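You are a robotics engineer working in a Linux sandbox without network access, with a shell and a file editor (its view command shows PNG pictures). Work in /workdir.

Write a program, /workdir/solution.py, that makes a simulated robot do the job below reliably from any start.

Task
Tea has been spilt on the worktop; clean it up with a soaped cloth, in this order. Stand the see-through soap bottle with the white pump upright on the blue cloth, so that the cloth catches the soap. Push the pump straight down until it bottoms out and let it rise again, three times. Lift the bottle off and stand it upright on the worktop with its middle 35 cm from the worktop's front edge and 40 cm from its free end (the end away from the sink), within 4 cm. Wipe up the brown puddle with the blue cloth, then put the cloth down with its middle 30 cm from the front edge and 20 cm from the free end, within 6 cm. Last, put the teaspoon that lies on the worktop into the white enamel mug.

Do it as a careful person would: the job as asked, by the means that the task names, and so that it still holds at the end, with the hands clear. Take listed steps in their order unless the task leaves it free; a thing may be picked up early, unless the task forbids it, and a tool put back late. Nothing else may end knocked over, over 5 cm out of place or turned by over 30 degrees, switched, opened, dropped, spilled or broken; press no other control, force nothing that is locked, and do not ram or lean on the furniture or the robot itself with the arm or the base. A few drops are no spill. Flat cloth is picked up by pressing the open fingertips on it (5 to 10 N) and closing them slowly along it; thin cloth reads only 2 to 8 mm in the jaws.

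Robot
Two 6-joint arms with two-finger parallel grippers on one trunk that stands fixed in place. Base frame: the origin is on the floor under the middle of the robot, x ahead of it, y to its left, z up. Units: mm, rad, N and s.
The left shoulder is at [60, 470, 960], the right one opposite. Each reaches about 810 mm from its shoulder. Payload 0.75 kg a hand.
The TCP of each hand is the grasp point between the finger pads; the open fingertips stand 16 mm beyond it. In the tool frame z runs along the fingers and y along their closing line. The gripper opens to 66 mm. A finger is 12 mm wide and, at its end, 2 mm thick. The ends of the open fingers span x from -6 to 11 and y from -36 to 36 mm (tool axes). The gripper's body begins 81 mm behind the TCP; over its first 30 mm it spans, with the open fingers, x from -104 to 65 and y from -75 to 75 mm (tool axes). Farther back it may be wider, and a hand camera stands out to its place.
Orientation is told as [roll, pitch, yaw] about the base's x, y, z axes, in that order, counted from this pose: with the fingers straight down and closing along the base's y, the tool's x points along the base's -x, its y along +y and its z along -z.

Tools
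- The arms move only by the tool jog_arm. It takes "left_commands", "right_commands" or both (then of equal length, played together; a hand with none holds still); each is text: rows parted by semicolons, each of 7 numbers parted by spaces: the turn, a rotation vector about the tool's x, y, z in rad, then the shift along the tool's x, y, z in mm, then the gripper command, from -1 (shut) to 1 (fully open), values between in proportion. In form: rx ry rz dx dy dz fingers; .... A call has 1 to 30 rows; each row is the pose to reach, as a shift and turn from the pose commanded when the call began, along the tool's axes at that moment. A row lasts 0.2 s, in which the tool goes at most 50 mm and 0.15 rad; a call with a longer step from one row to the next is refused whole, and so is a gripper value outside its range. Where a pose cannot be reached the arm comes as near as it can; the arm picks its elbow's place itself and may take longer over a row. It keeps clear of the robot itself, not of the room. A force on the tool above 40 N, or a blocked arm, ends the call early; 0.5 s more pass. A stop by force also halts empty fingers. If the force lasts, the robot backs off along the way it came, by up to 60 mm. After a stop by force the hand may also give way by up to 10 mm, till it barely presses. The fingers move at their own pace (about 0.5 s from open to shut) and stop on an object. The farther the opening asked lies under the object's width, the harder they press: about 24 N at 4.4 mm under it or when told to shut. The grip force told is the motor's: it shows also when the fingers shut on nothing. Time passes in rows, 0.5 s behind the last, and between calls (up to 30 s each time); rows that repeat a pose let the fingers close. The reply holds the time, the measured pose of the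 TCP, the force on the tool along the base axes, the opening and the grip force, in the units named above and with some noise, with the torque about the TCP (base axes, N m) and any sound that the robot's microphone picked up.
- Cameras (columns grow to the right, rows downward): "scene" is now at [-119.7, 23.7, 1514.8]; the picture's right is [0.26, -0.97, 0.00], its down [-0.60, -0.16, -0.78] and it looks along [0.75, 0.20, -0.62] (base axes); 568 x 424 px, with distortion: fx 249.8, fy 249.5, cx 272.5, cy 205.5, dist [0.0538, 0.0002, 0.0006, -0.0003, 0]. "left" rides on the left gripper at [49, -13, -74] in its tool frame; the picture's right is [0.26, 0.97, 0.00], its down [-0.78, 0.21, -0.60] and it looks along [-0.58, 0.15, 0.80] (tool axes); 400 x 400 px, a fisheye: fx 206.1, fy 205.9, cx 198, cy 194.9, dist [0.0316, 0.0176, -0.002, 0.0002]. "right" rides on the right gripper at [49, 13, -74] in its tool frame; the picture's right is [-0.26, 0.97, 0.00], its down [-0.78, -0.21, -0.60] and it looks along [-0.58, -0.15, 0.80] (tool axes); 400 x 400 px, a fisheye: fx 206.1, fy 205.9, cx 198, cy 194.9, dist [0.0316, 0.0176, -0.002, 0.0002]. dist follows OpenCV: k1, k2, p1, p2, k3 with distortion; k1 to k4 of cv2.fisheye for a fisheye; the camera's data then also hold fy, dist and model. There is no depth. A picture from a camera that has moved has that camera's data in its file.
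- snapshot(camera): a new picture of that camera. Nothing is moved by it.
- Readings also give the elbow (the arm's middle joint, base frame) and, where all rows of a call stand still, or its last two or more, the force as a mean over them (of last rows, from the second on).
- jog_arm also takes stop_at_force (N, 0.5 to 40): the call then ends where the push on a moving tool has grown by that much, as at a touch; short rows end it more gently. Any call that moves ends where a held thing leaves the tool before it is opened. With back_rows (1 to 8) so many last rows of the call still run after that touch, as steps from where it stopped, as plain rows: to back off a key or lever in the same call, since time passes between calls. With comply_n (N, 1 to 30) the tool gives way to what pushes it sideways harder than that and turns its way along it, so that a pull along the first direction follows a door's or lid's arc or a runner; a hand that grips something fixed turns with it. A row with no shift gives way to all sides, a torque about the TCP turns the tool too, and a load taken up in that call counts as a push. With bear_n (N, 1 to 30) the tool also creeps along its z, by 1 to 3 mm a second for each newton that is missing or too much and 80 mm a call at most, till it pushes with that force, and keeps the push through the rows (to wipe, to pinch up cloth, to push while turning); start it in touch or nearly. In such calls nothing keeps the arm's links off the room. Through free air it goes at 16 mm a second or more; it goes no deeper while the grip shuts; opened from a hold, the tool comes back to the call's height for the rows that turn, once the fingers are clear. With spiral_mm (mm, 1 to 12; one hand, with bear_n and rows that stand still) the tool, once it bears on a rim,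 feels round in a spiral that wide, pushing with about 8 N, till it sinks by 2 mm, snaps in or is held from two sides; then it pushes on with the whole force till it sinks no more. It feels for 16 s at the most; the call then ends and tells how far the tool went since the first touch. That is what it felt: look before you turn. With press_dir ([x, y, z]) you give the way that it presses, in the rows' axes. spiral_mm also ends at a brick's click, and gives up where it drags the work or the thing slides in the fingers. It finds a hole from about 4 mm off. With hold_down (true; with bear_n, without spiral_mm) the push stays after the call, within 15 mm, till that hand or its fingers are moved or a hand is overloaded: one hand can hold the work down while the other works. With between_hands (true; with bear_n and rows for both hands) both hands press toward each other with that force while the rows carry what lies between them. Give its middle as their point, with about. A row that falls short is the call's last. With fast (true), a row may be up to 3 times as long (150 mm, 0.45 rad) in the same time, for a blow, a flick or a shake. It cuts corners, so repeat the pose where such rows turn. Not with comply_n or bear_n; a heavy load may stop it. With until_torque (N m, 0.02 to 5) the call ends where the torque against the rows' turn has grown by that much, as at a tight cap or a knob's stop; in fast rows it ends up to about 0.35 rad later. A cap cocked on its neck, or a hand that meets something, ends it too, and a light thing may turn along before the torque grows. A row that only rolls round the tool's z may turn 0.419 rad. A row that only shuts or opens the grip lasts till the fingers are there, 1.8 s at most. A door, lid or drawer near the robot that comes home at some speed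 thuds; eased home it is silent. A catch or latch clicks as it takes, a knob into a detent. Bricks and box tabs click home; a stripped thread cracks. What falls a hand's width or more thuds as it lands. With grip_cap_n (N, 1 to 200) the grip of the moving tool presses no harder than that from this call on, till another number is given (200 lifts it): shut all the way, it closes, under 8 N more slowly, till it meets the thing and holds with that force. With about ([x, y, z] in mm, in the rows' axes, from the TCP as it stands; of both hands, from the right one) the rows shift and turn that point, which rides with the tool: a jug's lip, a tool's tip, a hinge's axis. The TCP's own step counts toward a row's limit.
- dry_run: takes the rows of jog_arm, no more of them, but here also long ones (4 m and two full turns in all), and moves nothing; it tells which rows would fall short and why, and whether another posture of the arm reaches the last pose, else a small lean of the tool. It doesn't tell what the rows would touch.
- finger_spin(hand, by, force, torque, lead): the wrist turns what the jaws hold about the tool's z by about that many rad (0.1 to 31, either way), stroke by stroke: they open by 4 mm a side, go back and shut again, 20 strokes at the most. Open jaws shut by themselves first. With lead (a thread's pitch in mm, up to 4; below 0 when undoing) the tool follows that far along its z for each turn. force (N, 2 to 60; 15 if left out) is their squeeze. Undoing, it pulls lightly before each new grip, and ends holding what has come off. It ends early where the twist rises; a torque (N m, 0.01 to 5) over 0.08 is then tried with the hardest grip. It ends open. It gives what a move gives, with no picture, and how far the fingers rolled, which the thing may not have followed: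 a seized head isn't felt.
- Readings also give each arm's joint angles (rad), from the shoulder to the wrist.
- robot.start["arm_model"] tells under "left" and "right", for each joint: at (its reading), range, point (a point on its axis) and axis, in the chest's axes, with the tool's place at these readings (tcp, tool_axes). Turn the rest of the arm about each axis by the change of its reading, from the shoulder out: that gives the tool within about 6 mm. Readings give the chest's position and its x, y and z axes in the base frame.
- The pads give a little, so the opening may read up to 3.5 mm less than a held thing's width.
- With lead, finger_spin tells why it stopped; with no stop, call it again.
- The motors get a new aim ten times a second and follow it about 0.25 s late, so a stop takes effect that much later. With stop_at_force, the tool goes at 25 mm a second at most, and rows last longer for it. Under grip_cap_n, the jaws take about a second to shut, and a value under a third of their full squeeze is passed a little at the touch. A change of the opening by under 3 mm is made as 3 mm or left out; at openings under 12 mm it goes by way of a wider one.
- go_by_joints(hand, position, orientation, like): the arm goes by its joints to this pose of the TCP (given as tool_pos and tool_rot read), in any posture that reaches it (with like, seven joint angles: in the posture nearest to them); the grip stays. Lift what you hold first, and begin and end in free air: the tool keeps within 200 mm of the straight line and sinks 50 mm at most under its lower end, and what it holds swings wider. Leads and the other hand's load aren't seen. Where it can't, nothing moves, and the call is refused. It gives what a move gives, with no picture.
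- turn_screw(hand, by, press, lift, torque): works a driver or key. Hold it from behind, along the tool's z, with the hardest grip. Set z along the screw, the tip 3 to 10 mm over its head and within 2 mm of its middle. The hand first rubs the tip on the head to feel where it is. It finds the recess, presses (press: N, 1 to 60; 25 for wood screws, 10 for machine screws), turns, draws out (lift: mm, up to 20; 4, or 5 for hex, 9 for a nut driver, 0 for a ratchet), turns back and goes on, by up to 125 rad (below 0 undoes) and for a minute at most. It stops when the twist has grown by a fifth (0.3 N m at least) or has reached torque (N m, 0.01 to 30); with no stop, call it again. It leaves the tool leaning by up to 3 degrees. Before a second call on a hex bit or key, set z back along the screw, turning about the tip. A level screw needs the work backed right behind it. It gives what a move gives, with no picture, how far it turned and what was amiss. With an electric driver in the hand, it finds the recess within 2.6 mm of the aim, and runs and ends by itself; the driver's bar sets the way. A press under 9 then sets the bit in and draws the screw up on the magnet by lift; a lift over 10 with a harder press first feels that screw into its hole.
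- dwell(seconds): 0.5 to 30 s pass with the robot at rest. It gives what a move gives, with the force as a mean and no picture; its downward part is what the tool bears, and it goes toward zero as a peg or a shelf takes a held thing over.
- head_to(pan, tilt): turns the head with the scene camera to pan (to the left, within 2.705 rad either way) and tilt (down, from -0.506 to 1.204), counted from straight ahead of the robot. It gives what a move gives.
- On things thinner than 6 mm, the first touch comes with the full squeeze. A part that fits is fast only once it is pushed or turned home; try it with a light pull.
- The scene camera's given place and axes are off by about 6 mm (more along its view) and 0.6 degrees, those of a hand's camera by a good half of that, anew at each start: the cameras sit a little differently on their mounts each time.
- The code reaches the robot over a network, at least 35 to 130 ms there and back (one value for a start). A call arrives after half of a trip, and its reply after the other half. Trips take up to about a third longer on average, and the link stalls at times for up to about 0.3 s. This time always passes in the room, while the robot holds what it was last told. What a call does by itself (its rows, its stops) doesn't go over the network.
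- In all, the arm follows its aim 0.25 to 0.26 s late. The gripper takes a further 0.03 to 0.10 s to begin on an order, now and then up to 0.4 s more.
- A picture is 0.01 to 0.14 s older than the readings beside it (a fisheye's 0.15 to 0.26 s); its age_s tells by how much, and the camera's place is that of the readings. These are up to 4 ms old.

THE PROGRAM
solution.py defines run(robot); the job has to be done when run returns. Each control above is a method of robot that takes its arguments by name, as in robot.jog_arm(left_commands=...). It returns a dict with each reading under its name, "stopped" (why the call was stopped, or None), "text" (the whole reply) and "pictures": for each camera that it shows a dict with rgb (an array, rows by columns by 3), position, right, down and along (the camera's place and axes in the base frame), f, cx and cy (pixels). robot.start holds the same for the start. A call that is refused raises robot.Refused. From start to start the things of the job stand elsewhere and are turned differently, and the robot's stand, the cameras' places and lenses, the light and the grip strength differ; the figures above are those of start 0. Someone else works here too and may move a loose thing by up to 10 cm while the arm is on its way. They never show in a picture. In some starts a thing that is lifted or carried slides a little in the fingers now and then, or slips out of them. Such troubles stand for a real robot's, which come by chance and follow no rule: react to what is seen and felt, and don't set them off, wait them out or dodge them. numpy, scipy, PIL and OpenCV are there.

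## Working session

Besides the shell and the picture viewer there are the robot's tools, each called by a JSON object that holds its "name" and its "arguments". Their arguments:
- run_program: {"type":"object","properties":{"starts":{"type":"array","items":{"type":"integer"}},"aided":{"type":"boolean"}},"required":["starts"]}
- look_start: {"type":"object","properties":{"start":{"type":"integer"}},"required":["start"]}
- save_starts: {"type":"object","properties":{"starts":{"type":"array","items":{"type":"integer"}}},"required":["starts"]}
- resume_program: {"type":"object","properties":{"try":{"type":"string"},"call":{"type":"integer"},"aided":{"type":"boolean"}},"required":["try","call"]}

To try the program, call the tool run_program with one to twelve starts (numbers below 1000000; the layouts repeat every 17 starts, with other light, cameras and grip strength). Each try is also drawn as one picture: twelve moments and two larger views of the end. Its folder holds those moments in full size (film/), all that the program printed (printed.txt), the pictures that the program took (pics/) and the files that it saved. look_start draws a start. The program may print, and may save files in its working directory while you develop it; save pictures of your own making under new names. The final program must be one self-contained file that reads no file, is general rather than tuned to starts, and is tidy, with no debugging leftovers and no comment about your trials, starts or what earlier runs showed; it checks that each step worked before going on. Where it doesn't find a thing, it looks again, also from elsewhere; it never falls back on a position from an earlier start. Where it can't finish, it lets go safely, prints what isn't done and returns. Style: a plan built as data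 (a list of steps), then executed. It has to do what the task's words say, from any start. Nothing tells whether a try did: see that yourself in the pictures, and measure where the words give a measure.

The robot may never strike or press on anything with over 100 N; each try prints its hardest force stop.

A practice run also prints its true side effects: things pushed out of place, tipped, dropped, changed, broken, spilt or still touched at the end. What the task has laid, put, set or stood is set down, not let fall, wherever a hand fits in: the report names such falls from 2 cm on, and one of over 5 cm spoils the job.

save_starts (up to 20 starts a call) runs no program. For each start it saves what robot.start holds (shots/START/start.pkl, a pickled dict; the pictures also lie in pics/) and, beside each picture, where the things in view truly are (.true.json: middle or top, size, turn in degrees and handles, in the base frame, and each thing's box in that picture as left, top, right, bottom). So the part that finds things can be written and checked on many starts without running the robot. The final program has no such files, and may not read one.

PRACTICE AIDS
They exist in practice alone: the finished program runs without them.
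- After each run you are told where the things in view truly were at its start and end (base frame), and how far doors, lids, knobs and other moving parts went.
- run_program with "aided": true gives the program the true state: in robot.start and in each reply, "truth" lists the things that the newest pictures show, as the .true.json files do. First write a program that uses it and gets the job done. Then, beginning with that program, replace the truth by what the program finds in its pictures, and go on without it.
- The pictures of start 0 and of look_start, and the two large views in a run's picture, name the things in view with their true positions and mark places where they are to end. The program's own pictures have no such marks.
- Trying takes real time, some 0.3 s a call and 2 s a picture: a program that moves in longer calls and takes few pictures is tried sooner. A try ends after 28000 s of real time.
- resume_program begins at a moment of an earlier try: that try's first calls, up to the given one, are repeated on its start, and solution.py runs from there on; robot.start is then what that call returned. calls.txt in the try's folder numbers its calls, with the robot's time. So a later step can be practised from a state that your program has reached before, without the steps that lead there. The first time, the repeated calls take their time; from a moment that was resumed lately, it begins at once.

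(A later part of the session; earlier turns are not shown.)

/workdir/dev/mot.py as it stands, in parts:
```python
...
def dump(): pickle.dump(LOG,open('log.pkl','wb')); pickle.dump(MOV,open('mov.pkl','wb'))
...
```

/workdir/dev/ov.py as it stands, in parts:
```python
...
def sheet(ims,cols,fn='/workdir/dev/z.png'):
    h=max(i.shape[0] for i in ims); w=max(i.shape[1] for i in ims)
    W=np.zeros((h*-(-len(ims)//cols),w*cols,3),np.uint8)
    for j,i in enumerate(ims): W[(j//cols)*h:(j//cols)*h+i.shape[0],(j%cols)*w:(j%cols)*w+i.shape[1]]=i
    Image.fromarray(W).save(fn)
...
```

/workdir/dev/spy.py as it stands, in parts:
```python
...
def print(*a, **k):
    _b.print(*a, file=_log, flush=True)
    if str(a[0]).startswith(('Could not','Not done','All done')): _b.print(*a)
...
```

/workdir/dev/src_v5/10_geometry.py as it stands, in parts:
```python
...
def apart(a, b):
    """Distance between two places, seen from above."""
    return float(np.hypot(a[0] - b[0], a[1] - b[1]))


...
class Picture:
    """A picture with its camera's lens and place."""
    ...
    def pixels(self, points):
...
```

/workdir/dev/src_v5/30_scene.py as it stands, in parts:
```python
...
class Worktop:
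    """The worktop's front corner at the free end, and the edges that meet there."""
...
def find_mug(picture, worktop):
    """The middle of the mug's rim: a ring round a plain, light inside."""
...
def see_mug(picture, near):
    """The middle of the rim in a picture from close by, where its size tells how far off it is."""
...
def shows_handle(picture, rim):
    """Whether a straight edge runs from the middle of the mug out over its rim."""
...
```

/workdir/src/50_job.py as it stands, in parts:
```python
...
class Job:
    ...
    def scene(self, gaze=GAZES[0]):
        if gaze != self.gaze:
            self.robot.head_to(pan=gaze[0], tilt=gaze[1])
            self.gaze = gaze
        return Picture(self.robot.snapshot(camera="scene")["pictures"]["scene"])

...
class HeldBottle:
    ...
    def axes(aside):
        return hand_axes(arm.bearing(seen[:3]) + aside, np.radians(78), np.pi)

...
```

{"name": "run_program", "arguments": {"starts": [221,222,223,224,225,226,227,228,229,230,231,232]}}

```text
start 221: the program ran to its end; ended at 315 s after 167 calls; force stops 0; side effects: none; picture: runs/029_start221/film.png
truly, at the start (base frame, mm): soap pump bottle middle [450.0, 20.0, 991.0], turned 90.0 degrees; microfibre cloth middle [446.0, 241.0, 913.0], its own corners [[589.0, 115.0, 913.0], [575.0, 374.0, 913.0], [312.0, 363.0, 913.0], [327.0, 104.0, 914.0]], 100% lying open; soap pump middle [441.0, 20.0, 1104.0], slid to -0.0 (shut 0.0, open 13.0); left sink unit worktop top [588.0, 93.0, 910.0], turned -90.0 degrees; teaspoon middle [398.0, -171.0, 917.0], turned 123.0 degrees; enamel mug middle [631.0, -70.0, 950.0], turned 7.0 degrees
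truly, at the end (base frame, mm): soap pump bottle middle [626.0, 67.0, 991.0], turned 122.0 degrees; microfibre cloth middle [565.0, 259.0, 925.0], its own corners [[572.0, 146.0, 913.0], [578.0, 378.0, 913.0], [469.0, 327.0, 913.0], [496.0, 200.0, 914.0]], 36% lying open; soap pump middle [618.0, 62.0, 1104.0], slid to -0.0 (shut 0.0, open 13.0); left sink unit worktop top [588.0, 93.0, 910.0], turned -90.0 degrees; teaspoon middle [629.0, -58.0, 968.0], turned -124.0 degrees; enamel mug middle [631.0, -70.0, 950.0], turned 7.0 degrees
truly, parts that move: soap pump slides from 0 (shut) to 13 (open) mm: -0 at the start, -0 to 13 on the way, -0 at the end; glass cleaner trigger turns from 0 (shut) to 20 (open) degrees: -0 at the start, -0 to -0 on the way, -0 at the end; sink unit cupboard door turns from 0 (shut) to 94 (open) degrees: 0 at the start, 0 to 0 on the way, 0 at the end
All done.

start 222: the program ran to its end; ended at 359 s after 187 calls; force stops 0; side effects: none; picture: runs/029_start222/film.png
truly, at the start (base frame, mm): soap pump bottle middle [450.0, 20.0, 991.0], turned 90.0 degrees; microfibre cloth middle [446.0, 241.0, 913.0], its own corners [[589.0, 115.0, 913.0], [575.0, 374.0, 913.0], [312.0, 363.0, 913.0], [327.0, 104.0, 914.0]], 100% lying open; soap pump middle [441.0, 20.0, 1104.0], slid to -0.0 (shut 0.0, open 13.0); left sink unit worktop top [588.0, 93.0, 910.0], turned -90.0 degrees; teaspoon middle [450.0, -59.0, 917.0], turned 176.0 degrees; enamel mug middle [549.0, -190.0, 950.0], turned 130.0 degrees
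truly, at the end (base frame, mm): soap pump bottle middle [620.0, 68.0, 991.0], turned 128.0 degrees; microfibre cloth middle [565.0, 256.0, 925.0], its own corners [[579.0, 136.0, 913.0], [589.0, 350.0, 913.0], [488.0, 354.0, 913.0], [493.0, 167.0, 915.0]], 38% lying open; soap pump middle [613.0, 63.0, 1104.0], slid to -0.0 (shut 0.0, open 13.0); left sink unit worktop top [588.0, 93.0, 910.0], turned -90.0 degrees; teaspoon middle [576.0, -193.0, 969.0], turned -171.0 degrees; enamel mug middle [550.0, -190.0, 950.0], turned 130.0 degrees
truly, parts that move: soap pump slides from 0 (shut) to 13 (open) mm: -0 at the start, -0 to 13 on the way, -0 at the end; glass cleaner trigger turns from 0 (shut) to 20 (open) degrees: -0 at the start, -0 to -0 on the way, -0 at the end; sink unit cupboard door turns from 0 (shut) to 94 (open) degrees: 0 at the start, 0 to 0 on the way, 0 at the end; tap spout turns from 0 (shut) to 60 (open) degrees: 0 at the start, 0 to 0 on the way, 0 at the end
All done.

start 223: the program ran to its end; ended at 292 s after 161 calls; force stops 0; side effects: none; picture: runs/029_start223/film.png
truly, at the start (base frame, mm): soap pump bottle middle [450.0, 20.0, 991.0], turned 90.0 degrees; microfibre cloth middle [446.0, 241.0, 913.0], its own corners [[589.0, 115.0, 913.0], [575.0, 374.0, 913.0], [312.0, 363.0, 913.0], [327.0, 104.0, 914.0]], 100% lying open; soap pump middle [441.0, 20.0, 1104.0], slid to -0.0 (shut 0.0, open 13.0); left sink unit worktop top [588.0, 93.0, 910.0], turned -90.0 degrees; teaspoon middle [347.0, -149.0, 917.0], turned 4.0 degrees; enamel mug middle [549.0, -175.0, 950.0], turned -106.0 degrees
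truly, at the end (base frame, mm): soap pump bottle middle [630.0, 62.0, 991.0], turned 117.0 degrees; microfibre cloth middle [587.0, 252.0, 922.0], its own corners [[588.0, 94.0, 921.0], [604.0, 315.0, 912.0], [486.0, 349.0, 913.0], [519.0, 169.0, 914.0]], 45% lying open; soap pump middle [622.0, 58.0, 1104.0], slid to -0.0 (shut 0.0, open 13.0); left sink unit worktop top [588.0, 93.0, 910.0], turned -90.0 degrees; teaspoon middle [567.0, -145.0, 969.0], turned -131.0 degrees; enamel mug middle [549.0, -175.0, 950.0], turned -106.0 degrees
truly, parts that move: soap pump slides from 0 (shut) to 13 (open) mm: -0 at the start, -0 to 13 on the way, -0 at the end; glass cleaner trigger turns from 0 (shut) to 20 (open) degrees: -0 at the start, -0 to -0 on the way, -0 at the end; sink unit cupboard door turns from 0 (shut) to 94 (open) degrees: 0 at the start, 0 to 0 on the way, 0 at the end
All done.

start 224: the program ran to its end; ended at 465 s after 232 calls; force stops 0; side effects: none; picture: runs/029_start224/film.png
truly, at the start (base frame, mm): soap pump bottle middle [450.0, 120.0, 991.0], turned 90.0 degrees; microfibre cloth middle [446.0, 341.0, 913.0], its own corners [[589.0, 215.0, 913.0], [575.0, 474.0, 913.0], [312.0, 463.0, 913.0], [327.0, 204.0, 914.0]], 100% lying open; soap pump middle [441.0, 120.0, 1104.0], slid to -0.0 (shut 0.0, open 13.0); left sink unit worktop top [588.0, 193.0, 910.0], turned -90.0 degrees; teaspoon middle [387.0, -5.0, 917.0], turned -18.0 degrees; enamel mug middle [560.0, -33.0, 950.0], turned 133.0 degrees; soap pump collar middle [450.0, 120.0, 997.0], turned 90.0 degrees; tap spout middle [750.0, -480.0, 1182.0], turned to 0.0 degrees (shut 0.0, open 60.0)
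truly, at the end (base frame, mm): soap pump bottle middle [624.0, 163.0, 991.0], turned 141.0 degrees; microfibre cloth middle [586.0, 367.0, 922.0], its own corners [[525.0, 267.0, 913.0], [591.0, 462.0, 913.0], [498.0, 462.0, 913.0], [499.0, 290.0, 914.0]], 42% lying open; soap pump middle [618.0, 156.0, 1104.0], slid to -0.0 (shut 0.0, open 13.0); left sink unit worktop top [588.0, 193.0, 910.0], turned -90.0 degrees; teaspoon middle [583.0, -26.0, 970.0], turned -112.0 degrees; enamel mug middle [560.0, -33.0, 950.0], turned 133.0 degrees; tap spout middle [750.0, -480.0, 1182.0], turned to 0.0 degrees (shut 0.0, open 60.0)
truly, parts that move: soap pump slides from 0 (shut) to 13 (open) mm: -0 at the start, -0 to 13 on the way, -0 at the end; tap spout turns from 0 (shut) to 60 (open) degrees: 0 at the start, 0 to 0 on the way, 0 at the end; glass cleaner trigger turns from 0 (shut) to 20 (open) degrees: -0 at the start, -0 to -0 on the way, -0 at the end; sink unit cupboard door turns from 0 (shut) to 94 (open) degrees: 0 at the start, 0 to 0 on the way, 0 at the end
Could not put the spoon into the mug: the hand cannot get at the spoon
Could not put the spoon into the mug: the spoon is not in view
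Could not put the spoon into the mug: the spoon is not in view
Could not put the spoon into the mug: the spoon is not in view
Could not put the spoon into the mug: the hand cannot get at the spoon
Not done: put the spoon into the mug; see that the bottle is still at its place; see that the cloth is still at its place

start 225: the program ran to its end; ended at 351 s after 194 calls; force stops 0; side effects: none; picture: runs/029_start225/film.png
truly, at the start (base frame, mm): soap pump bottle middle [450.0, 20.0, 991.0], turned 90.0 degrees; microfibre cloth middle [446.0, 241.0, 913.0], its own corners [[589.0, 115.0, 913.0], [575.0, 374.0, 913.0], [312.0, 363.0, 913.0], [327.0, 104.0, 914.0]], 100% lying open; soap pump middle [441.0, 20.0, 1104.0], slid to -0.0 (shut 0.0, open 13.0); left sink unit worktop top [588.0, 93.0, 910.0], turned -90.0 degrees; teaspoon middle [357.0, -6.0, 917.0], turned -78.0 degrees; enamel mug middle [532.0, -116.0, 950.0], turned 108.0 degrees
truly, at the end (base frame, mm): soap pump bottle middle [624.0, 71.0, 991.0], turned 131.0 degrees; microfibre cloth middle [576.0, 255.0, 926.0], its own corners [[603.0, 139.0, 913.0], [611.0, 309.0, 912.0], [500.0, 368.0, 913.0], [502.0, 165.0, 913.0]], 39% lying open; soap pump middle [617.0, 65.0, 1104.0], slid to -0.0 (shut 0.0, open 13.0); left sink unit worktop top [588.0, 93.0, 910.0], turned -90.0 degrees; teaspoon middle [551.0, -112.0, 970.0], turned -127.0 degrees; enamel mug middle [533.0, -116.0, 950.0], turned 108.0 degrees
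truly, parts that move: soap pump slides from 0 (shut) to 13 (open) mm: -0 at the start, -0 to 13 on the way, -0 at the end; glass cleaner trigger turns from 0 (shut) to 20 (open) degrees: -0 at the start, -0 to -0 on the way, -0 at the end; sink unit cupboard door turns from 0 (shut) to 94 (open) degrees: 0 at the start, 0 to 0 on the way, 0 at the end
All done.

start 226: the program ran to its end; ended at 461 s after 249 calls; force stops 0; side effects: none; picture: runs/029_start226/film.png
truly, at the start (base frame, mm): soap pump bottle middle [450.0, 20.0, 991.0], turned 90.0 degrees; microfibre cloth middle [446.0, 241.0, 913.0], its own corners [[589.0, 115.0, 913.0], [575.0, 374.0, 913.0], [312.0, 363.0, 913.0], [327.0, 104.0, 914.0]], 100% lying open; soap pump middle [441.0, 20.0, 1104.0], slid to -0.0 (shut 0.0, open 13.0); left sink unit worktop top [588.0, 93.0, 910.0], turned -90.0 degrees; teaspoon middle [320.0, -161.0, 917.0], turned 59.0 degrees; enamel mug middle [559.0, -152.0, 950.0], turned 162.0 degrees
truly, at the end (base frame, mm): soap pump bottle middle [626.0, 70.0, 991.0], turned 138.0 degrees; microfibre cloth middle [576.0, 259.0, 922.0], its own corners [[553.0, 120.0, 913.0], [601.0, 325.0, 912.0], [479.0, 348.0, 913.0], [498.0, 185.0, 914.0]], 44% lying open; soap pump middle [620.0, 63.0, 1104.0], slid to -0.0 (shut 0.0, open 13.0); left sink unit worktop top [588.0, 93.0, 910.0], turned -90.0 degrees; teaspoon middle [613.0, -132.0, 969.0], turned -138.0 degrees; enamel mug middle [580.0, -138.0, 950.0], turned 165.0 degrees
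truly, parts that move: soap pump slides from 0 (shut) to 13 (open) mm: -0 at the start, -0 to 13 on the way, -0 at the end; glass cleaner trigger turns from 0 (shut) to 20 (open) degrees: -0 at the start, -0 to -0 on the way, -0 at the end; sink unit cupboard door turns from 0 (shut) to 94 (open) degrees: 0 at the start, 0 to 0 on the way, 0 at the end; tap spout turns from 0 (shut) to 60 (open) degrees: 0 at the start, 0 to 0 on the way, 0 at the end
Could not put the spoon into the mug: the mug has been moved
All done.

start 227: the program ran to its end; ended at 298 s after 162 calls; force stops 0; side effects: none; picture: runs/029_start227/film.png
truly, at the start (base frame, mm): soap pump bottle middle [450.0, 20.0, 991.0], turned 90.0 degrees; microfibre cloth middle [446.0, 241.0, 913.0], its own corners [[589.0, 115.0, 913.0], [575.0, 374.0, 913.0], [312.0, 363.0, 913.0], [327.0, 104.0, 914.0]], 100% lying open; soap pump middle [441.0, 20.0, 1104.0], slid to -0.0 (shut 0.0, open 13.0); left sink unit worktop top [588.0, 93.0, 910.0], turned -90.0 degrees; teaspoon middle [355.0, -175.0, 917.0], turned 94.0 degrees; enamel mug middle [549.0, -107.0, 950.0], turned -164.0 degrees
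truly, at the end (base frame, mm): soap pump bottle middle [623.0, 66.0, 991.0], turned 129.0 degrees; microfibre cloth middle [574.0, 253.0, 925.0], its own corners [[600.0, 149.0, 913.0], [584.0, 346.0, 913.0], [493.0, 353.0, 913.0], [506.0, 162.0, 913.0]], 38% lying open; soap pump middle [616.0, 61.0, 1104.0], slid to -0.0 (shut 0.0, open 13.0); left sink unit worktop top [588.0, 93.0, 910.0], turned -90.0 degrees; teaspoon middle [576.0, -84.0, 970.0], turned -123.0 degrees; enamel mug middle [549.0, -107.0, 950.0], turned -164.0 degrees
truly, parts that move: soap pump slides from 0 (shut) to 13 (open) mm: -0 at the start, -0 to 13 on the way, -0 at the end; glass cleaner trigger turns from 0 (shut) to 20 (open) degrees: -0 at the start, -0 to -0 on the way, -0 at the end; sink unit cupboard door turns from 0 (shut) to 94 (open) degrees: 0 at the start, 0 to 0 on the way, 0 at the end
All done.

start 228: the program ran to its end; ended at 354 s after 191 calls; force stops 0; side effects: none; picture: runs/029_start228/film.png
truly, at the start (base frame, mm): soap pump bottle middle [450.0, 70.0, 991.0], turned 90.0 degrees; microfibre cloth middle [446.0, 291.0, 913.0], its own corners [[589.0, 165.0, 913.0], [575.0, 424.0, 913.0], [312.0, 413.0, 913.0], [327.0, 154.0, 914.0]], 100% lying open; soap pump middle [441.0, 70.0, 1104.0], slid to -0.0 (shut 0.0, open 13.0); left sink unit worktop top [588.0, 143.0, 910.0], turned -90.0 degrees; teaspoon middle [392.0, -94.0, 917.0], turned -102.0 degrees; enamel mug middle [543.0, -72.0, 950.0], turned 39.0 degrees; soap pump collar middle [450.0, 70.0, 997.0], turned 90.0 degrees
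truly, at the end (base frame, mm): soap pump bottle middle [624.0, 119.0, 991.0], turned 128.0 degrees; microfibre cloth middle [579.0, 307.0, 922.0], its own corners [[559.0, 170.0, 913.0], [608.0, 362.0, 912.0], [492.0, 418.0, 913.0], [510.0, 215.0, 914.0]], 44% lying open; soap pump middle [617.0, 113.0, 1104.0], slid to -0.0 (shut 0.0, open 13.0); left sink unit worktop top [588.0, 143.0, 910.0], turned -90.0 degrees; teaspoon middle [541.0, -62.0, 970.0], turned -121.0 degrees; enamel mug middle [543.0, -72.0, 950.0], turned 39.0 degrees
truly, parts that move: soap pump slides from 0 (shut) to 13 (open) mm: -0 at the start, -0 to 13 on the way, -0 at the end; glass cleaner trigger turns from 0 (shut) to 20 (open) degrees: -0 at the start, -0 to -0 on the way, -0 at the end; sink unit cupboard door turns from 0 (shut) to 94 (open) degrees: 0 at the start, 0 to 0 on the way, 0 at the end
All done.

start 229: the program ran to its end; ended at 303 s after 163 calls; force stops 0; side effects: none; picture: runs/029_start229/film.png
truly, at the start (base frame, mm): soap pump bottle middle [450.0, -30.0, 991.0], turned 90.0 degrees; microfibre cloth middle [446.0, 191.0, 913.0], its own corners [[589.0, 65.0, 913.0], [575.0, 324.0, 913.0], [312.0, 313.0, 913.0], [327.0, 54.0, 914.0]], 100% lying open; soap pump middle [441.0, -30.0, 1104.0], slid to -0.0 (shut 0.0, open 13.0); left sink unit worktop top [588.0, 43.0, 910.0], turned -90.0 degrees; teaspoon middle [397.0, -262.0, 917.0], turned 77.0 degrees; enamel mug middle [595.0, -111.0, 950.0], turned 162.0 degrees
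truly, at the end (base frame, mm): soap pump bottle middle [636.0, 13.0, 991.0], turned 122.0 degrees; microfibre cloth middle [595.0, 212.0, 922.0], its own corners [[596.0, 57.0, 914.0], [586.0, 266.0, 912.0], [556.0, 366.0, 916.0], [524.0, 112.0, 914.0]], 44% lying open; soap pump middle [628.0, 8.0, 1104.0], slid to -0.0 (shut 0.0, open 13.0); left sink unit worktop top [588.0, 43.0, 910.0], turned -90.0 degrees; teaspoon middle [612.0, -98.0, 967.0], turned -133.0 degrees; enamel mug middle [594.0, -112.0, 950.0], turned 163.0 degrees
truly, parts that move: soap pump slides from 0 (shut) to 13 (open) mm: -0 at the start, -0 to 13 on the way, -0 at the end; glass cleaner trigger turns from 0 (shut) to 20 (open) degrees: -0 at the start, -0 to -0 on the way, -0 at the end; sink unit cupboard door turns from 0 (shut) to 94 (open) degrees: 0 at the start, 0 to 0 on the way, 0 at the end
All done.

start 230: the program ran to its end; ended at 323 s after 175 calls; force stops 0; side effects: none; picture: runs/029_start230/film.png
truly, at the start (base frame, mm): soap pump bottle middle [450.0, 20.0, 991.0], turned 90.0 degrees; microfibre cloth middle [446.0, 241.0, 913.0], its own corners [[589.0, 115.0, 913.0], [575.0, 374.0, 913.0], [312.0, 363.0, 913.0], [327.0, 104.0, 914.0]], 100% lying open; soap pump middle [441.0, 20.0, 1104.0], slid to -0.0 (shut 0.0, open 13.0); left sink unit worktop top [588.0, 93.0, 910.0], turned -90.0 degrees; teaspoon middle [333.0, -97.0, 917.0], turned -87.0 degrees; enamel mug middle [552.0, -159.0, 950.0], turned 178.0 degrees
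truly, at the end (base frame, mm): soap pump bottle middle [624.0, 68.0, 991.0], turned 144.0 degrees; microfibre cloth middle [586.0, 266.0, 922.0], its own corners [[594.0, 119.0, 913.0], [622.0, 378.0, 913.0], [478.0, 341.0, 913.0], [497.0, 191.0, 914.0]], 46% lying open; soap pump middle [619.0, 60.0, 1104.0], slid to -0.0 (shut 0.0, open 13.0); left sink unit worktop top [588.0, 93.0, 910.0], turned -90.0 degrees; teaspoon middle [577.0, -142.0, 969.0], turned -128.0 degrees; enamel mug middle [552.0, -159.0, 950.0], turned 178.0 degrees
truly, parts that move: soap pump slides from 0 (shut) to 13 (open) mm: -0 at the start, -0 to 13 on the way, -0 at the end; glass cleaner trigger turns from 0 (shut) to 20 (open) degrees: -0 at the start, -0 to -0 on the way, -0 at the end; sink unit cupboard door turns from 0 (shut) to 94 (open) degrees: 0 at the start, 0 to 0 on the way, 0 at the end
All done.

start 231: the program ran to its end; ended at 294 s after 161 calls; force stops 0; side effects: none; picture: runs/029_start231/film.png
truly, at the start (base frame, mm): soap pump bottle middle [450.0, 20.0, 991.0], turned 90.0 degrees; microfibre cloth middle [446.0, 241.0, 913.0], its own corners [[589.0, 115.0, 913.0], [575.0, 374.0, 913.0], [312.0, 363.0, 913.0], [327.0, 104.0, 914.0]], 100% lying open; soap pump middle [441.0, 20.0, 1104.0], slid to -0.0 (shut 0.0, open 13.0); left sink unit worktop top [588.0, 93.0, 910.0], turned -90.0 degrees; teaspoon middle [377.0, -199.0, 917.0], turned -54.0 degrees; enamel mug middle [538.0, -123.0, 950.0], turned -173.0 degrees
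truly, at the end (base frame, mm): soap pump bottle middle [633.0, 65.0, 991.0], turned 130.0 degrees; microfibre cloth middle [587.0, 261.0, 923.0], its own corners [[584.0, 116.0, 918.0], [610.0, 316.0, 912.0], [484.0, 350.0, 913.0], [520.0, 181.0, 914.0]], 43% lying open; soap pump middle [626.0, 59.0, 1104.0], slid to -0.0 (shut 0.0, open 13.0); left sink unit worktop top [588.0, 93.0, 910.0], turned -90.0 degrees; teaspoon middle [569.0, -113.0, 967.0], turned -116.0 degrees; enamel mug middle [538.0, -123.0, 950.0], turned -173.0 degrees
truly, parts that move: soap pump slides from 0 (shut) to 13 (open) mm: -0 at the start, -0 to 13 on the way, -0 at the end; glass cleaner trigger turns from 0 (shut) to 20 (open) degrees: -0 at the start, -0 to -0 on the way, -0 at the end; sink unit cupboard door turns from 0 (shut) to 94 (open) degrees: 0 at the start, 0 to 0 on the way, 0 at the end
All done.

start 232: the program ran to its end; ended at 298 s after 163 calls; force stops 0; side effects: none; picture: runs/029_start232/film.png
truly, at the start (base frame, mm): soap pump bottle middle [450.0, 20.0, 991.0], turned 90.0 degrees; microfibre cloth middle [446.0, 241.0, 913.0], its own corners [[589.0, 115.0, 913.0], [575.0, 374.0, 913.0], [312.0, 363.0, 913.0], [327.0, 104.0, 914.0]], 100% lying open; soap pump middle [441.0, 20.0, 1104.0], slid to -0.0 (shut 0.0, open 13.0); left sink unit worktop top [588.0, 93.0, 910.0], turned -90.0 degrees; teaspoon middle [371.0, -186.0, 917.0], turned -33.0 degrees; enamel mug middle [644.0, -46.0, 950.0], turned -5.0 degrees
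truly, at the end (base frame, mm): soap pump bottle middle [615.0, 65.0, 991.0], turned 126.0 degrees; microfibre cloth middle [563.0, 249.0, 924.0], its own corners [[575.0, 136.0, 913.0], [585.0, 359.0, 913.0], [474.0, 337.0, 913.0], [500.0, 148.0, 915.0]], 37% lying open; soap pump middle [608.0, 60.0, 1104.0], slid to -0.0 (shut 0.0, open 13.0); left sink unit worktop top [588.0, 93.0, 910.0], turned -90.0 degrees; teaspoon middle [640.0, -26.0, 970.0], turned -129.0 degrees; enamel mug middle [644.0, -46.0, 950.0], turned -5.0 degrees
truly, parts that move: soap pump slides from 0 (shut) to 13 (open) mm: -0 at the start, -0 to 13 on the way, -0 at the end; glass cleaner trigger turns from 0 (shut) to 20 (open) degrees: -0 at the start, -0 to -0 on the way, -0 at the end; sink unit cupboard door turns from 0 (shut) to 94 (open) degrees: 0 at the start, 0 to 0 on the way, 0 at the end
All done.
```

View /workdir/runs/029_start224/film.png

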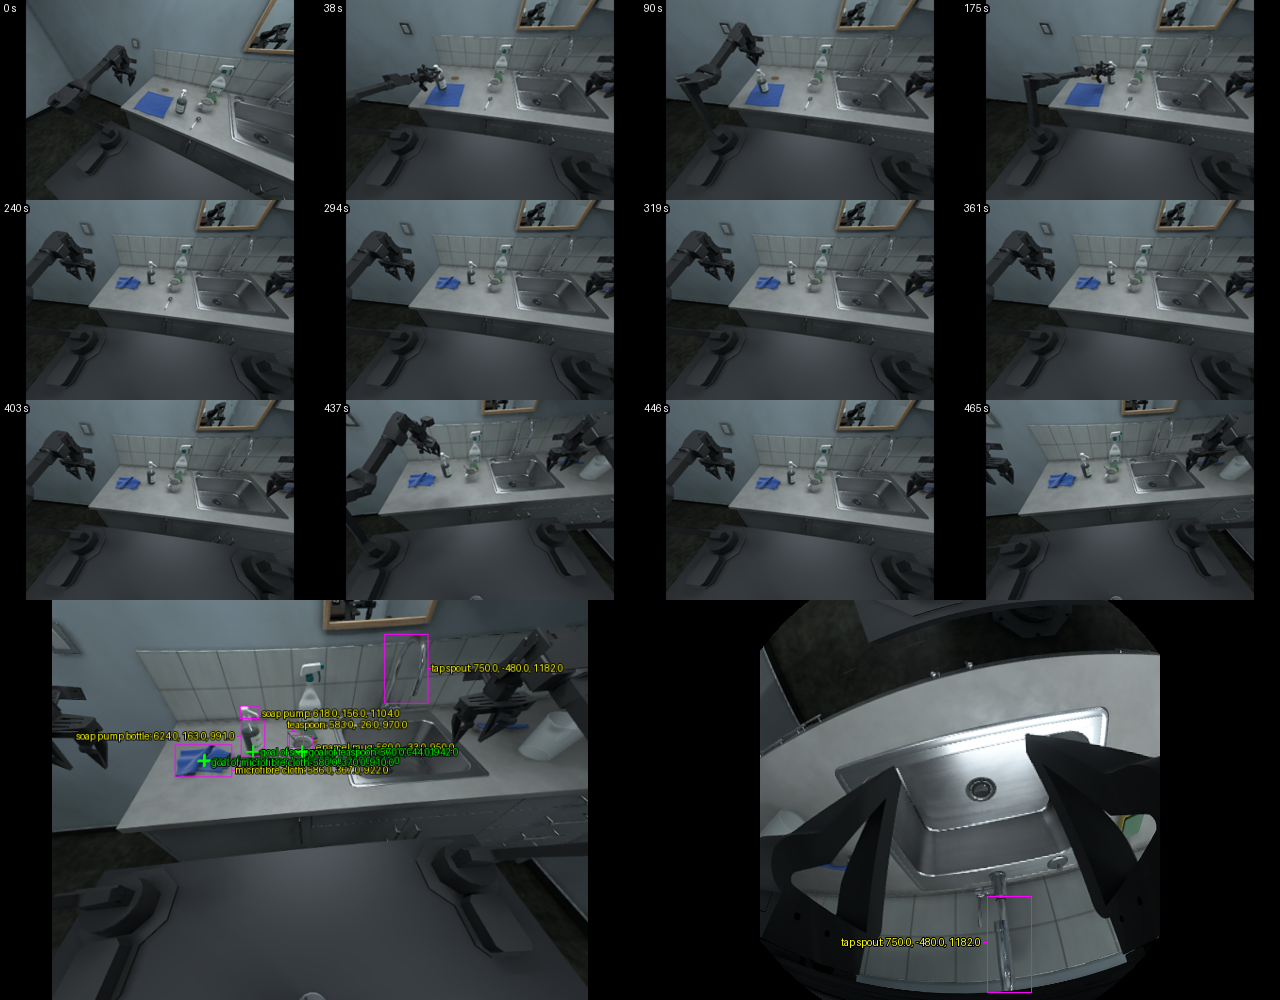

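```bash
cd /workdir/runs; ls 029_start224/pics | grep png | tail -32 | tr '\n' ' '; echo; ls 029_start226/pics | grep png | tail -40 | tr '\n' ' '; echo; sed -n '135,175p' 029_start224/calls.txt | cut -c1-90; cat ../dev/mont.py
```

```text
197_scene.png 199_right.png 202_scene.png 203_scene.png 204_scene.png 206_scene.png 208_scene.png 210_right.png 213_left.png 217_left.png 220_scene.png 221_scene.png 222_scene.png 224_scene.png 226_scene.png 228_right.png 231_left.png 235_left.png 238_scene.png 239_scene.png 240_scene.png 242_scene.png 244_scene.png 246_right.png 249_left.png 253_left.png 256_scene.png 257_scene.png 258_scene.png 260_scene.png 262_scene.png 264_right.png 
140_left.png 143_left.png 145_left.png 151_scene.png 152_scene.png 154_left.png 156_left.png 159_left.png 161_left.png 164_left.png 167_left.png 169_left.png 180_left.png 186_scene.png 187_scene.png 188_scene.png 190_left.png 206_scene.png 212_scene.png 213_scene.png 214_scene.png 215_scene.png 217_right.png 219_right.png 229_right.png 233_right.png 236_right.png 237_scene.png 254_scene.png 255_scene.png 256_scene.png 258_right.png 260_right.png 268_right.png 273_right.png 275_right.png 276_scene.png 283_right.png 286_scene.png 287_scene.png 
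135 247.6 s jog_arm
136 247.7 s snapshot
137 250.8 s jog_arm
138 250.9 s snapshot
139 252.7 s jog_arm
140 253.6 s jog_arm
141 254.6 s jog_arm
142 255.6 s jog_arm
143 256.6 s jog_arm
144 258.5 s jog_arm
145 258.6 s snapshot
146 261.2 s jog_arm
147 266.6 s jog_arm
148 266.6 s snapshot
149 272.0 s jog_arm
150 272.1 s snapshot
151 272.1 s snapshot
152 275.5 s jog_arm
153 276.5 s jog_arm
154 277.4 s jog_arm
155 279.2 s jog_arm
156 281.2 s jog_arm
157 283.4 s jog_arm
158 283.4 s snapshot
159 287.5 s jog_arm
160 293.3 s jog_arm
161 293.3 s snapshot
162 293.8 s snapshot
163 294.1 s snapshot
164 298.7 s head_to
165 298.7 s snapshot
166 303.3 s head_to
167 303.4 s snapshot
168 310.0 s jog_arm
169 310.1 s snapshot
170 313.2 s jog_arm
171 317.9 s head_to
172 318.0 s snapshot
173 318.4 s snapshot
174 318.6 s snapshot
175 323.1 s head_to
import sys
from PIL import Image, ImageDraw
# usage: mont.py out cols scale[:crop] files...
out,cols,sc=sys.argv[1],int(sys.argv[2]),sys.argv[3]
crop=None
if ':' in sc: sc,c=sc.split(':'); crop=tuple(map(int,c.split(',')))
sc=float(sc); ims=[]
for f in sys.argv[4:]:
    im=Image.open(f).convert('RGB')
    if crop: im=im.crop(crop)
    im=im.resize((int(im.width*sc),int(im.height*sc)),Image.BICUBIC)
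    ImageDraw.Draw(im).text((3,3),f.split('/')[-1],fill=(255,255,0)); ims.append(im)
w=max(i.width for i in ims); h=max(i.height for i in ims)
W=Image.new('RGB',(w*cols,h*-(-len(ims)//cols)))
for j,im in enumerate(ims): W.paste(im,((j%cols)*w,(j//cols)*h))
W.save(out)
```

```bash
cd /workdir/runs; ls 029_start224/pics | grep png | sed -n '40,62p' | tr '\n' ' '; P=029_start224/pics; Q=029_start226/pics; python ../dev/mont.py ../dev/z.png 4 1 $(ls $P/*right.png | sed -n '3,6p') $Q/233_right.png $Q/236_right.png $Q/273_right.png $Q/283_right.png; python ../dev/mont.py ../dev/z2.png 3 3:260,90,400,200 $Q/213_scene.png $Q/237_scene.png $Q/254_scene.png;  cat 029_start226/calls.txt | sed -n '150,215p' | tr '\n' ';' | sed 's/ s / /g'
```

```text
124_left.png 131_scene.png 132_scene.png 133_scene.png 135_left.png 152_scene.png 158_scene.png 159_scene.png 160_scene.png 161_scene.png 163_right.png 165_right.png 173_right.png 176_right.png 179_right.png 180_scene.png 187_right.png 191_scene.png 192_scene.png 193_scene.png 195_scene.png 197_scene.png 199_right.png 150 262.2 jog_arm;151 264.0 jog_arm;152 270.7 jog_arm;153 271.5 jog_arm;154 271.7 snapshot;155 272.0 snapshot;156 272.2 snapshot;157 275.3 jog_arm;158 275.4 snapshot;159 277.5 jog_arm;160 280.6 jog_arm;161 287.0 jog_arm;162 288.4 jog_arm;163 290.1 jog_arm;164 293.1 jog_arm;165 294.6 jog_arm;166 296.4 jog_arm;167 301.3 jog_arm;168 306.1 jog_arm;169 311.0 jog_arm;170 312.8 jog_arm;171 316.1 jog_arm;172 316.2 snapshot;173 319.5 jog_arm;174 321.0 jog_arm;175 323.1 jog_arm;176 325.1 jog_arm;177 328.2 jog_arm;178 328.3 snapshot;179 328.5 snapshot;180 329.0 snapshot;181 329.3 snapshot;182 336.2 jog_arm;183 336.3 snapshot;184 339.4 jog_arm;185 339.5 snapshot;186 341.6 jog_arm;187 342.6 jog_arm;188 343.7 jog_arm;189 344.8 jog_arm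;190 345.8 jog_arm;191 346.8 jog_arm;192 347.9 jog_arm;193 350.0 jog_arm;194 350.1 snapshot;195 352.8 jog_arm;196 359.5 jog_arm;197 360.9 jog_arm;198 361.1 snapshot;199 366.3 jog_arm;200 366.5 snapshot;201 366.6 snapshot;202 368.2 jog_arm;203 370.6 jog_arm;204 377.3 jog_arm;205 380.0 jog_arm;206 383.2 jog_arm;207 384.3 jog_arm;208 385.3 jog_arm;209 386.4 jog_arm;210 387.4 jog_arm;211 388.5 jog_arm;212 389.5 jog_arm;213 390.6 jog_arm;214 392.2 jog_arm;215 394.3 jog_arm;
```

View /workdir/dev/z.png

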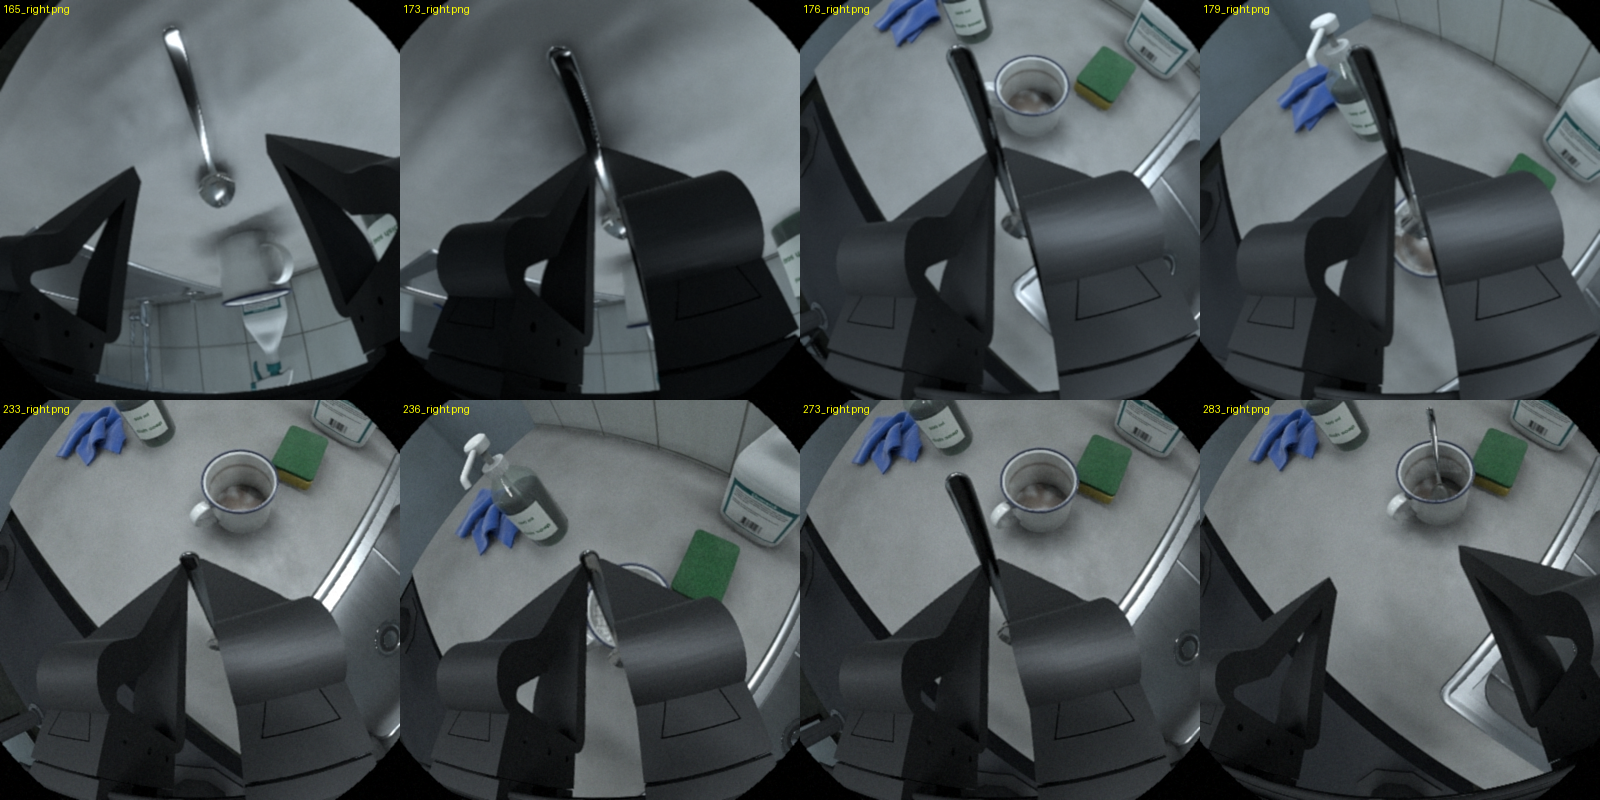

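View /workdir/dev/z2.png

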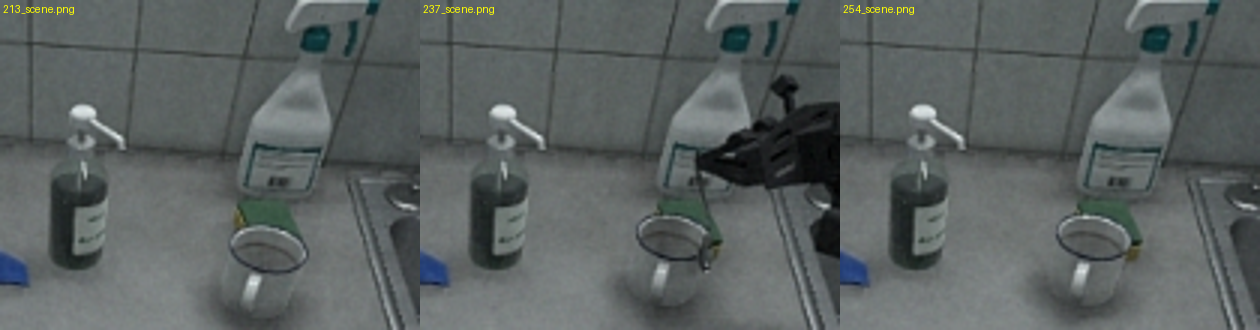

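```bash
cd /workdir/runs; P=029_start224/pics; Q=029_start226/pics; python ../dev/mont.py ../dev/z.png 4 1 $Q/217_right.png $Q/219_right.png $Q/229_right.png $P/187_right.png; cat $P/187_right.json | head -c 600
```

```text
{"position": [459.6, -151.3, 1190.5], "right": [0.7396, -0.6535, -0.1611], "down": [-0.6669, -0.7437, -0.0451], "along": [-0.0903, 0.1408, -0.9859], "f": 206.1, "cx": 198.0, "cy": 194.9, "fy": 205.9, "dist": [0.0316, 0.0176, -0.002, 0.0002], "model": "fisheye", "age_s": 0.225}
```

View /workdir/dev/z.png

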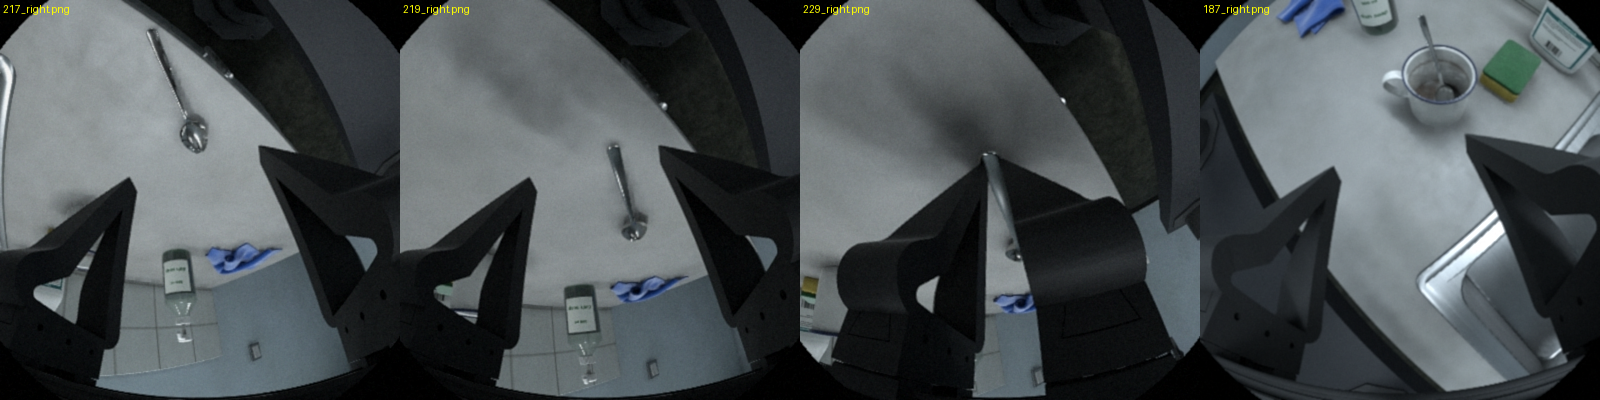

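```bash
cd /workdir/dev; cat an.py; cat ends.py; grep -h "^handle" ../runs/0{18,19,20,21,27,28}_*/log.txt | awk '{print $4}' | sort -n | uniq -c | awk '{printf "%s ",$2}'; echo; grep -h "^MUG line" ../runs/0{18,19,20,21,27,28}_*/log.txt | awk '{print $3}' | sort -n | tr '\n' ' '
```

```text
import glob,pickle,sys,types,numpy as np
def load_src(pat='[1-5]*'):
    g={}
    for f in sorted(glob.glob(f'/workdir/src/{pat}.py')): exec(compile(open(f).read(),f,'exec'),g)
    return g
globals().update({k:v for k,v in load_src().items() if not k.startswith('__')})
np.set_printoptions(precision=1,suppress=True,linewidth=200)
def calls(run): return pickle.load(open(glob.glob(f'/workdir/runs/{run}/calls.pkl')[0],'rb'))
def arm_of(C,h): return Arm(types.SimpleNamespace(start=C[0][2]),h)
def aims(C,h):
    A=arm_of(C,h); aim=A.aim
    for i,(n,k,o) in enumerate(C):
        if n=='go_by_joints' and k['hand']==h: aim=np.array(k['position']),Rotation.from_euler('xyz',k['orientation']).as_matrix()@FINGERS_DOWN
        elif n=='jog_arm' and h+'_commands' in k:
            r=np.array(k[h+'_commands'].split(';')[-1].split(),float); aim=aim[0]+aim[1]@r[3:6],aim[1]@turn(r[:3])
        else: continue
        A.read(o); q=A.inverse(A.pos,A.rot,A.joints)[0]
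        yield i,A,aim,q-A.inverse(*aim,q)[0],A.torques(q,A.wrench)
import sys,glob,cv2,numpy as np
ims=[]
for r in sys.argv[1:]:
    fs=sorted(glob.glob(f'/workdir/runs/{r}/pics/*scene.png'))
    im=cv2.imread(fs[-1])[70:290,110:400]
    im=cv2.resize(im,None,fx=1.5,fy=1.5,interpolation=cv2.INTER_CUBIC)
    im=np.clip(im*(150/np.percentile(im,90)),0,255).astype(np.uint8)
    cv2.putText(im,r,(4,16),0,.55,(0,255,255),1,cv2.LINE_AA); ims.append(im)
while len(ims)%3: ims.append(ims[0]*0)
cv2.imwrite('/workdir/dev/ends.png',np.vstack([np.hstack(ims[i:i+3]) for i in range(0,len(ims),3)]))
0.37 0.46 0.56 0.64 0.65 0.66 0.69 0.72 0.73 0.74 0.75 0.76 0.77 0.78 0.79 0.8 0.81 0.82 0.83 0.84 0.85 0.86 
0.53 0.6 0.62 0.64 0.66 0.67 0.69 0.69 0.71 0.72 0.72 0.73 0.73 0.74 0.75 0.76 0.76 0.76 0.76 0.76 0.76 0.77 0.77 0.77 0.78 0.78 0.79 0.79 0.79 0.8 0.8 0.8 0.8 0.8 0.81 0.83 0.83 0.84 0.84 0.84 0.85 0.85 0.86 0.87 0.88 
```

```bash
cd /workdir/dev; cat > t62.py <<'E'
from ov import *
import json,os,io,contextlib,multiprocessing as mp
def pic(f):
    d=json.load(open(f[:-4]+'.json')); d['rgb']=np.array(Image.open(f).convert('RGB')); return Picture(d)
def one(d):
    out=[]
    with contextlib.redirect_stdout(io.StringIO()):
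      try:
        S=sorted(glob.glob(d+'/pics/*scene.png')); S=[s for s in S if not s.endswith('000_scene.png')]
        W=Worktop(pic(S[0]))
        for f in sorted(glob.glob(d+'/pics/*right.png')):
            P=pic(f)
            if f.endswith('000_right.png') or P.axes[2,2]>-0.97 or not 1160<P.eye[2]<1230: continue
            n=os.path.basename(f)[:3]; s=[x for x in S if os.path.basename(x)[:3]<n][-1]
            try: m=find_mug(pic(s),W); rim=see_mug(P,m)
            except Trouble: continue
            if apart(P.eye,rim)>220: continue
            held=P.rgb[200:260,215:260].mean()<0.62*np.median(P.rgb[20:130,150:350]) or P.rgb[175:190,205:260].mean()<0.62*np.median(P.rgb[20:130,150:350])
            out.append((f,rim,held))
      except Exception as e: pass
    return out
if __name__=='__main__':
    D=sorted(sum([glob.glob('../runs/%s_*'%r) for r in '018 019 020 021 022 023 027 028 029'.split()],[]))
    R=sum(mp.Pool(8).map(one,D),[]); pickle.dump(R,open('muglooks.pkl','wb')); print(len(R),sum(r[2] for r in R))
E
nproc; time python t62.py
cat > t63.py <<'E'
from t62 import *
R=pickle.load(open('muglooks.pkl','rb')); res=[]
for f,rim,held in R:
    b=io.StringIO()
    with contextlib.redirect_stdout(b): shows_handle(pic(f),rim)
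    res.append((float(b.getvalue().split()[-1]),held,f,rim))
print('empty',sorted(r[0] for r in res if r[1])); print('spoon',sorted(r[0] for r in res if not r[1]))
def crop(r):
    P=pic(r[2]); c=P.pixels(r[3]); im=cv2.resize(cv2.getRectSubPix(P.rgb,(130,130),tuple(map(float,c))),None,fx=1.5,fy=1.5,interpolation=cv2.INTER_CUBIC)
    cv2.putText(im,'%s %.2f'%(r[2].split('/')[2].replace('_start',' '),r[0]),(2,12),0,.42,(255,255,0),1,cv2.LINE_AA); return im
sheet([crop(r) for r in sorted([r for r in res if r[1]],key=lambda r:-r[0])[:8]+sorted([r for r in res if not r[1]],key=lambda r:r[0])[:8]],8)
E
python t63.py
```

```text
2
160 81
empty [0.33, 0.33, 0.33, 0.33, 0.34, 0.34, 0.34, 0.35, 0.35, 0.35, 0.35, 0.36, 0.36, 0.36, 0.37, 0.37, 0.37, 0.37, 0.37, 0.38, 0.38, 0.38, 0.38, 0.38, 0.39, 0.39, 0.39, 0.4, 0.4, 0.4, 0.4, 0.4, 0.41, 0.41, 0.41, 0.42, 0.42, 0.42, 0.42, 0.43, 0.43, 0.43, 0.43, 0.43, 0.43, 0.43, 0.43, 0.43, 0.43, 0.43, 0.43, 0.44, 0.44, 0.44, 0.44, 0.45, 0.45, 0.45, 0.45, 0.46, 0.46, 0.46, 0.47, 0.47, 0.47, 0.47, 0.47, 0.47, 0.47, 0.47, 0.48, 0.48, 0.48, 0.48, 0.49, 0.49, 0.49, 0.5, 0.51, 0.52, 0.53]
spoon [0.47, 0.52, 0.54, 0.55, 0.59, 0.59, 0.63, 0.63, 0.63, 0.64, 0.66, 0.67, 0.67, 0.68, 0.68, 0.69, 0.69, 0.69, 0.71, 0.71, 0.71, 0.71, 0.72, 0.72, 0.73, 0.73, 0.74, 0.74, 0.75, 0.75, 0.75, 0.75, 0.76, 0.76, 0.76, 0.76, 0.76, 0.76, 0.76, 0.77, 0.77, 0.77, 0.77, 0.77, 0.77, 0.78, 0.78, 0.78, 0.78, 0.79, 0.79, 0.79, 0.79, 0.8, 0.8, 0.8, 0.8, 0.81, 0.81, 0.82, 0.83, 0.83, 0.83, 0.83, 0.84, 0.84, 0.84, 0.84, 0.84, 0.85, 0.85, 0.85, 0.85, 0.86, 0.86, 0.87, 0.87, 0.87, 0.9]
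real	5m26.830s
user	10m42.136s
sys	0m2.999s
```

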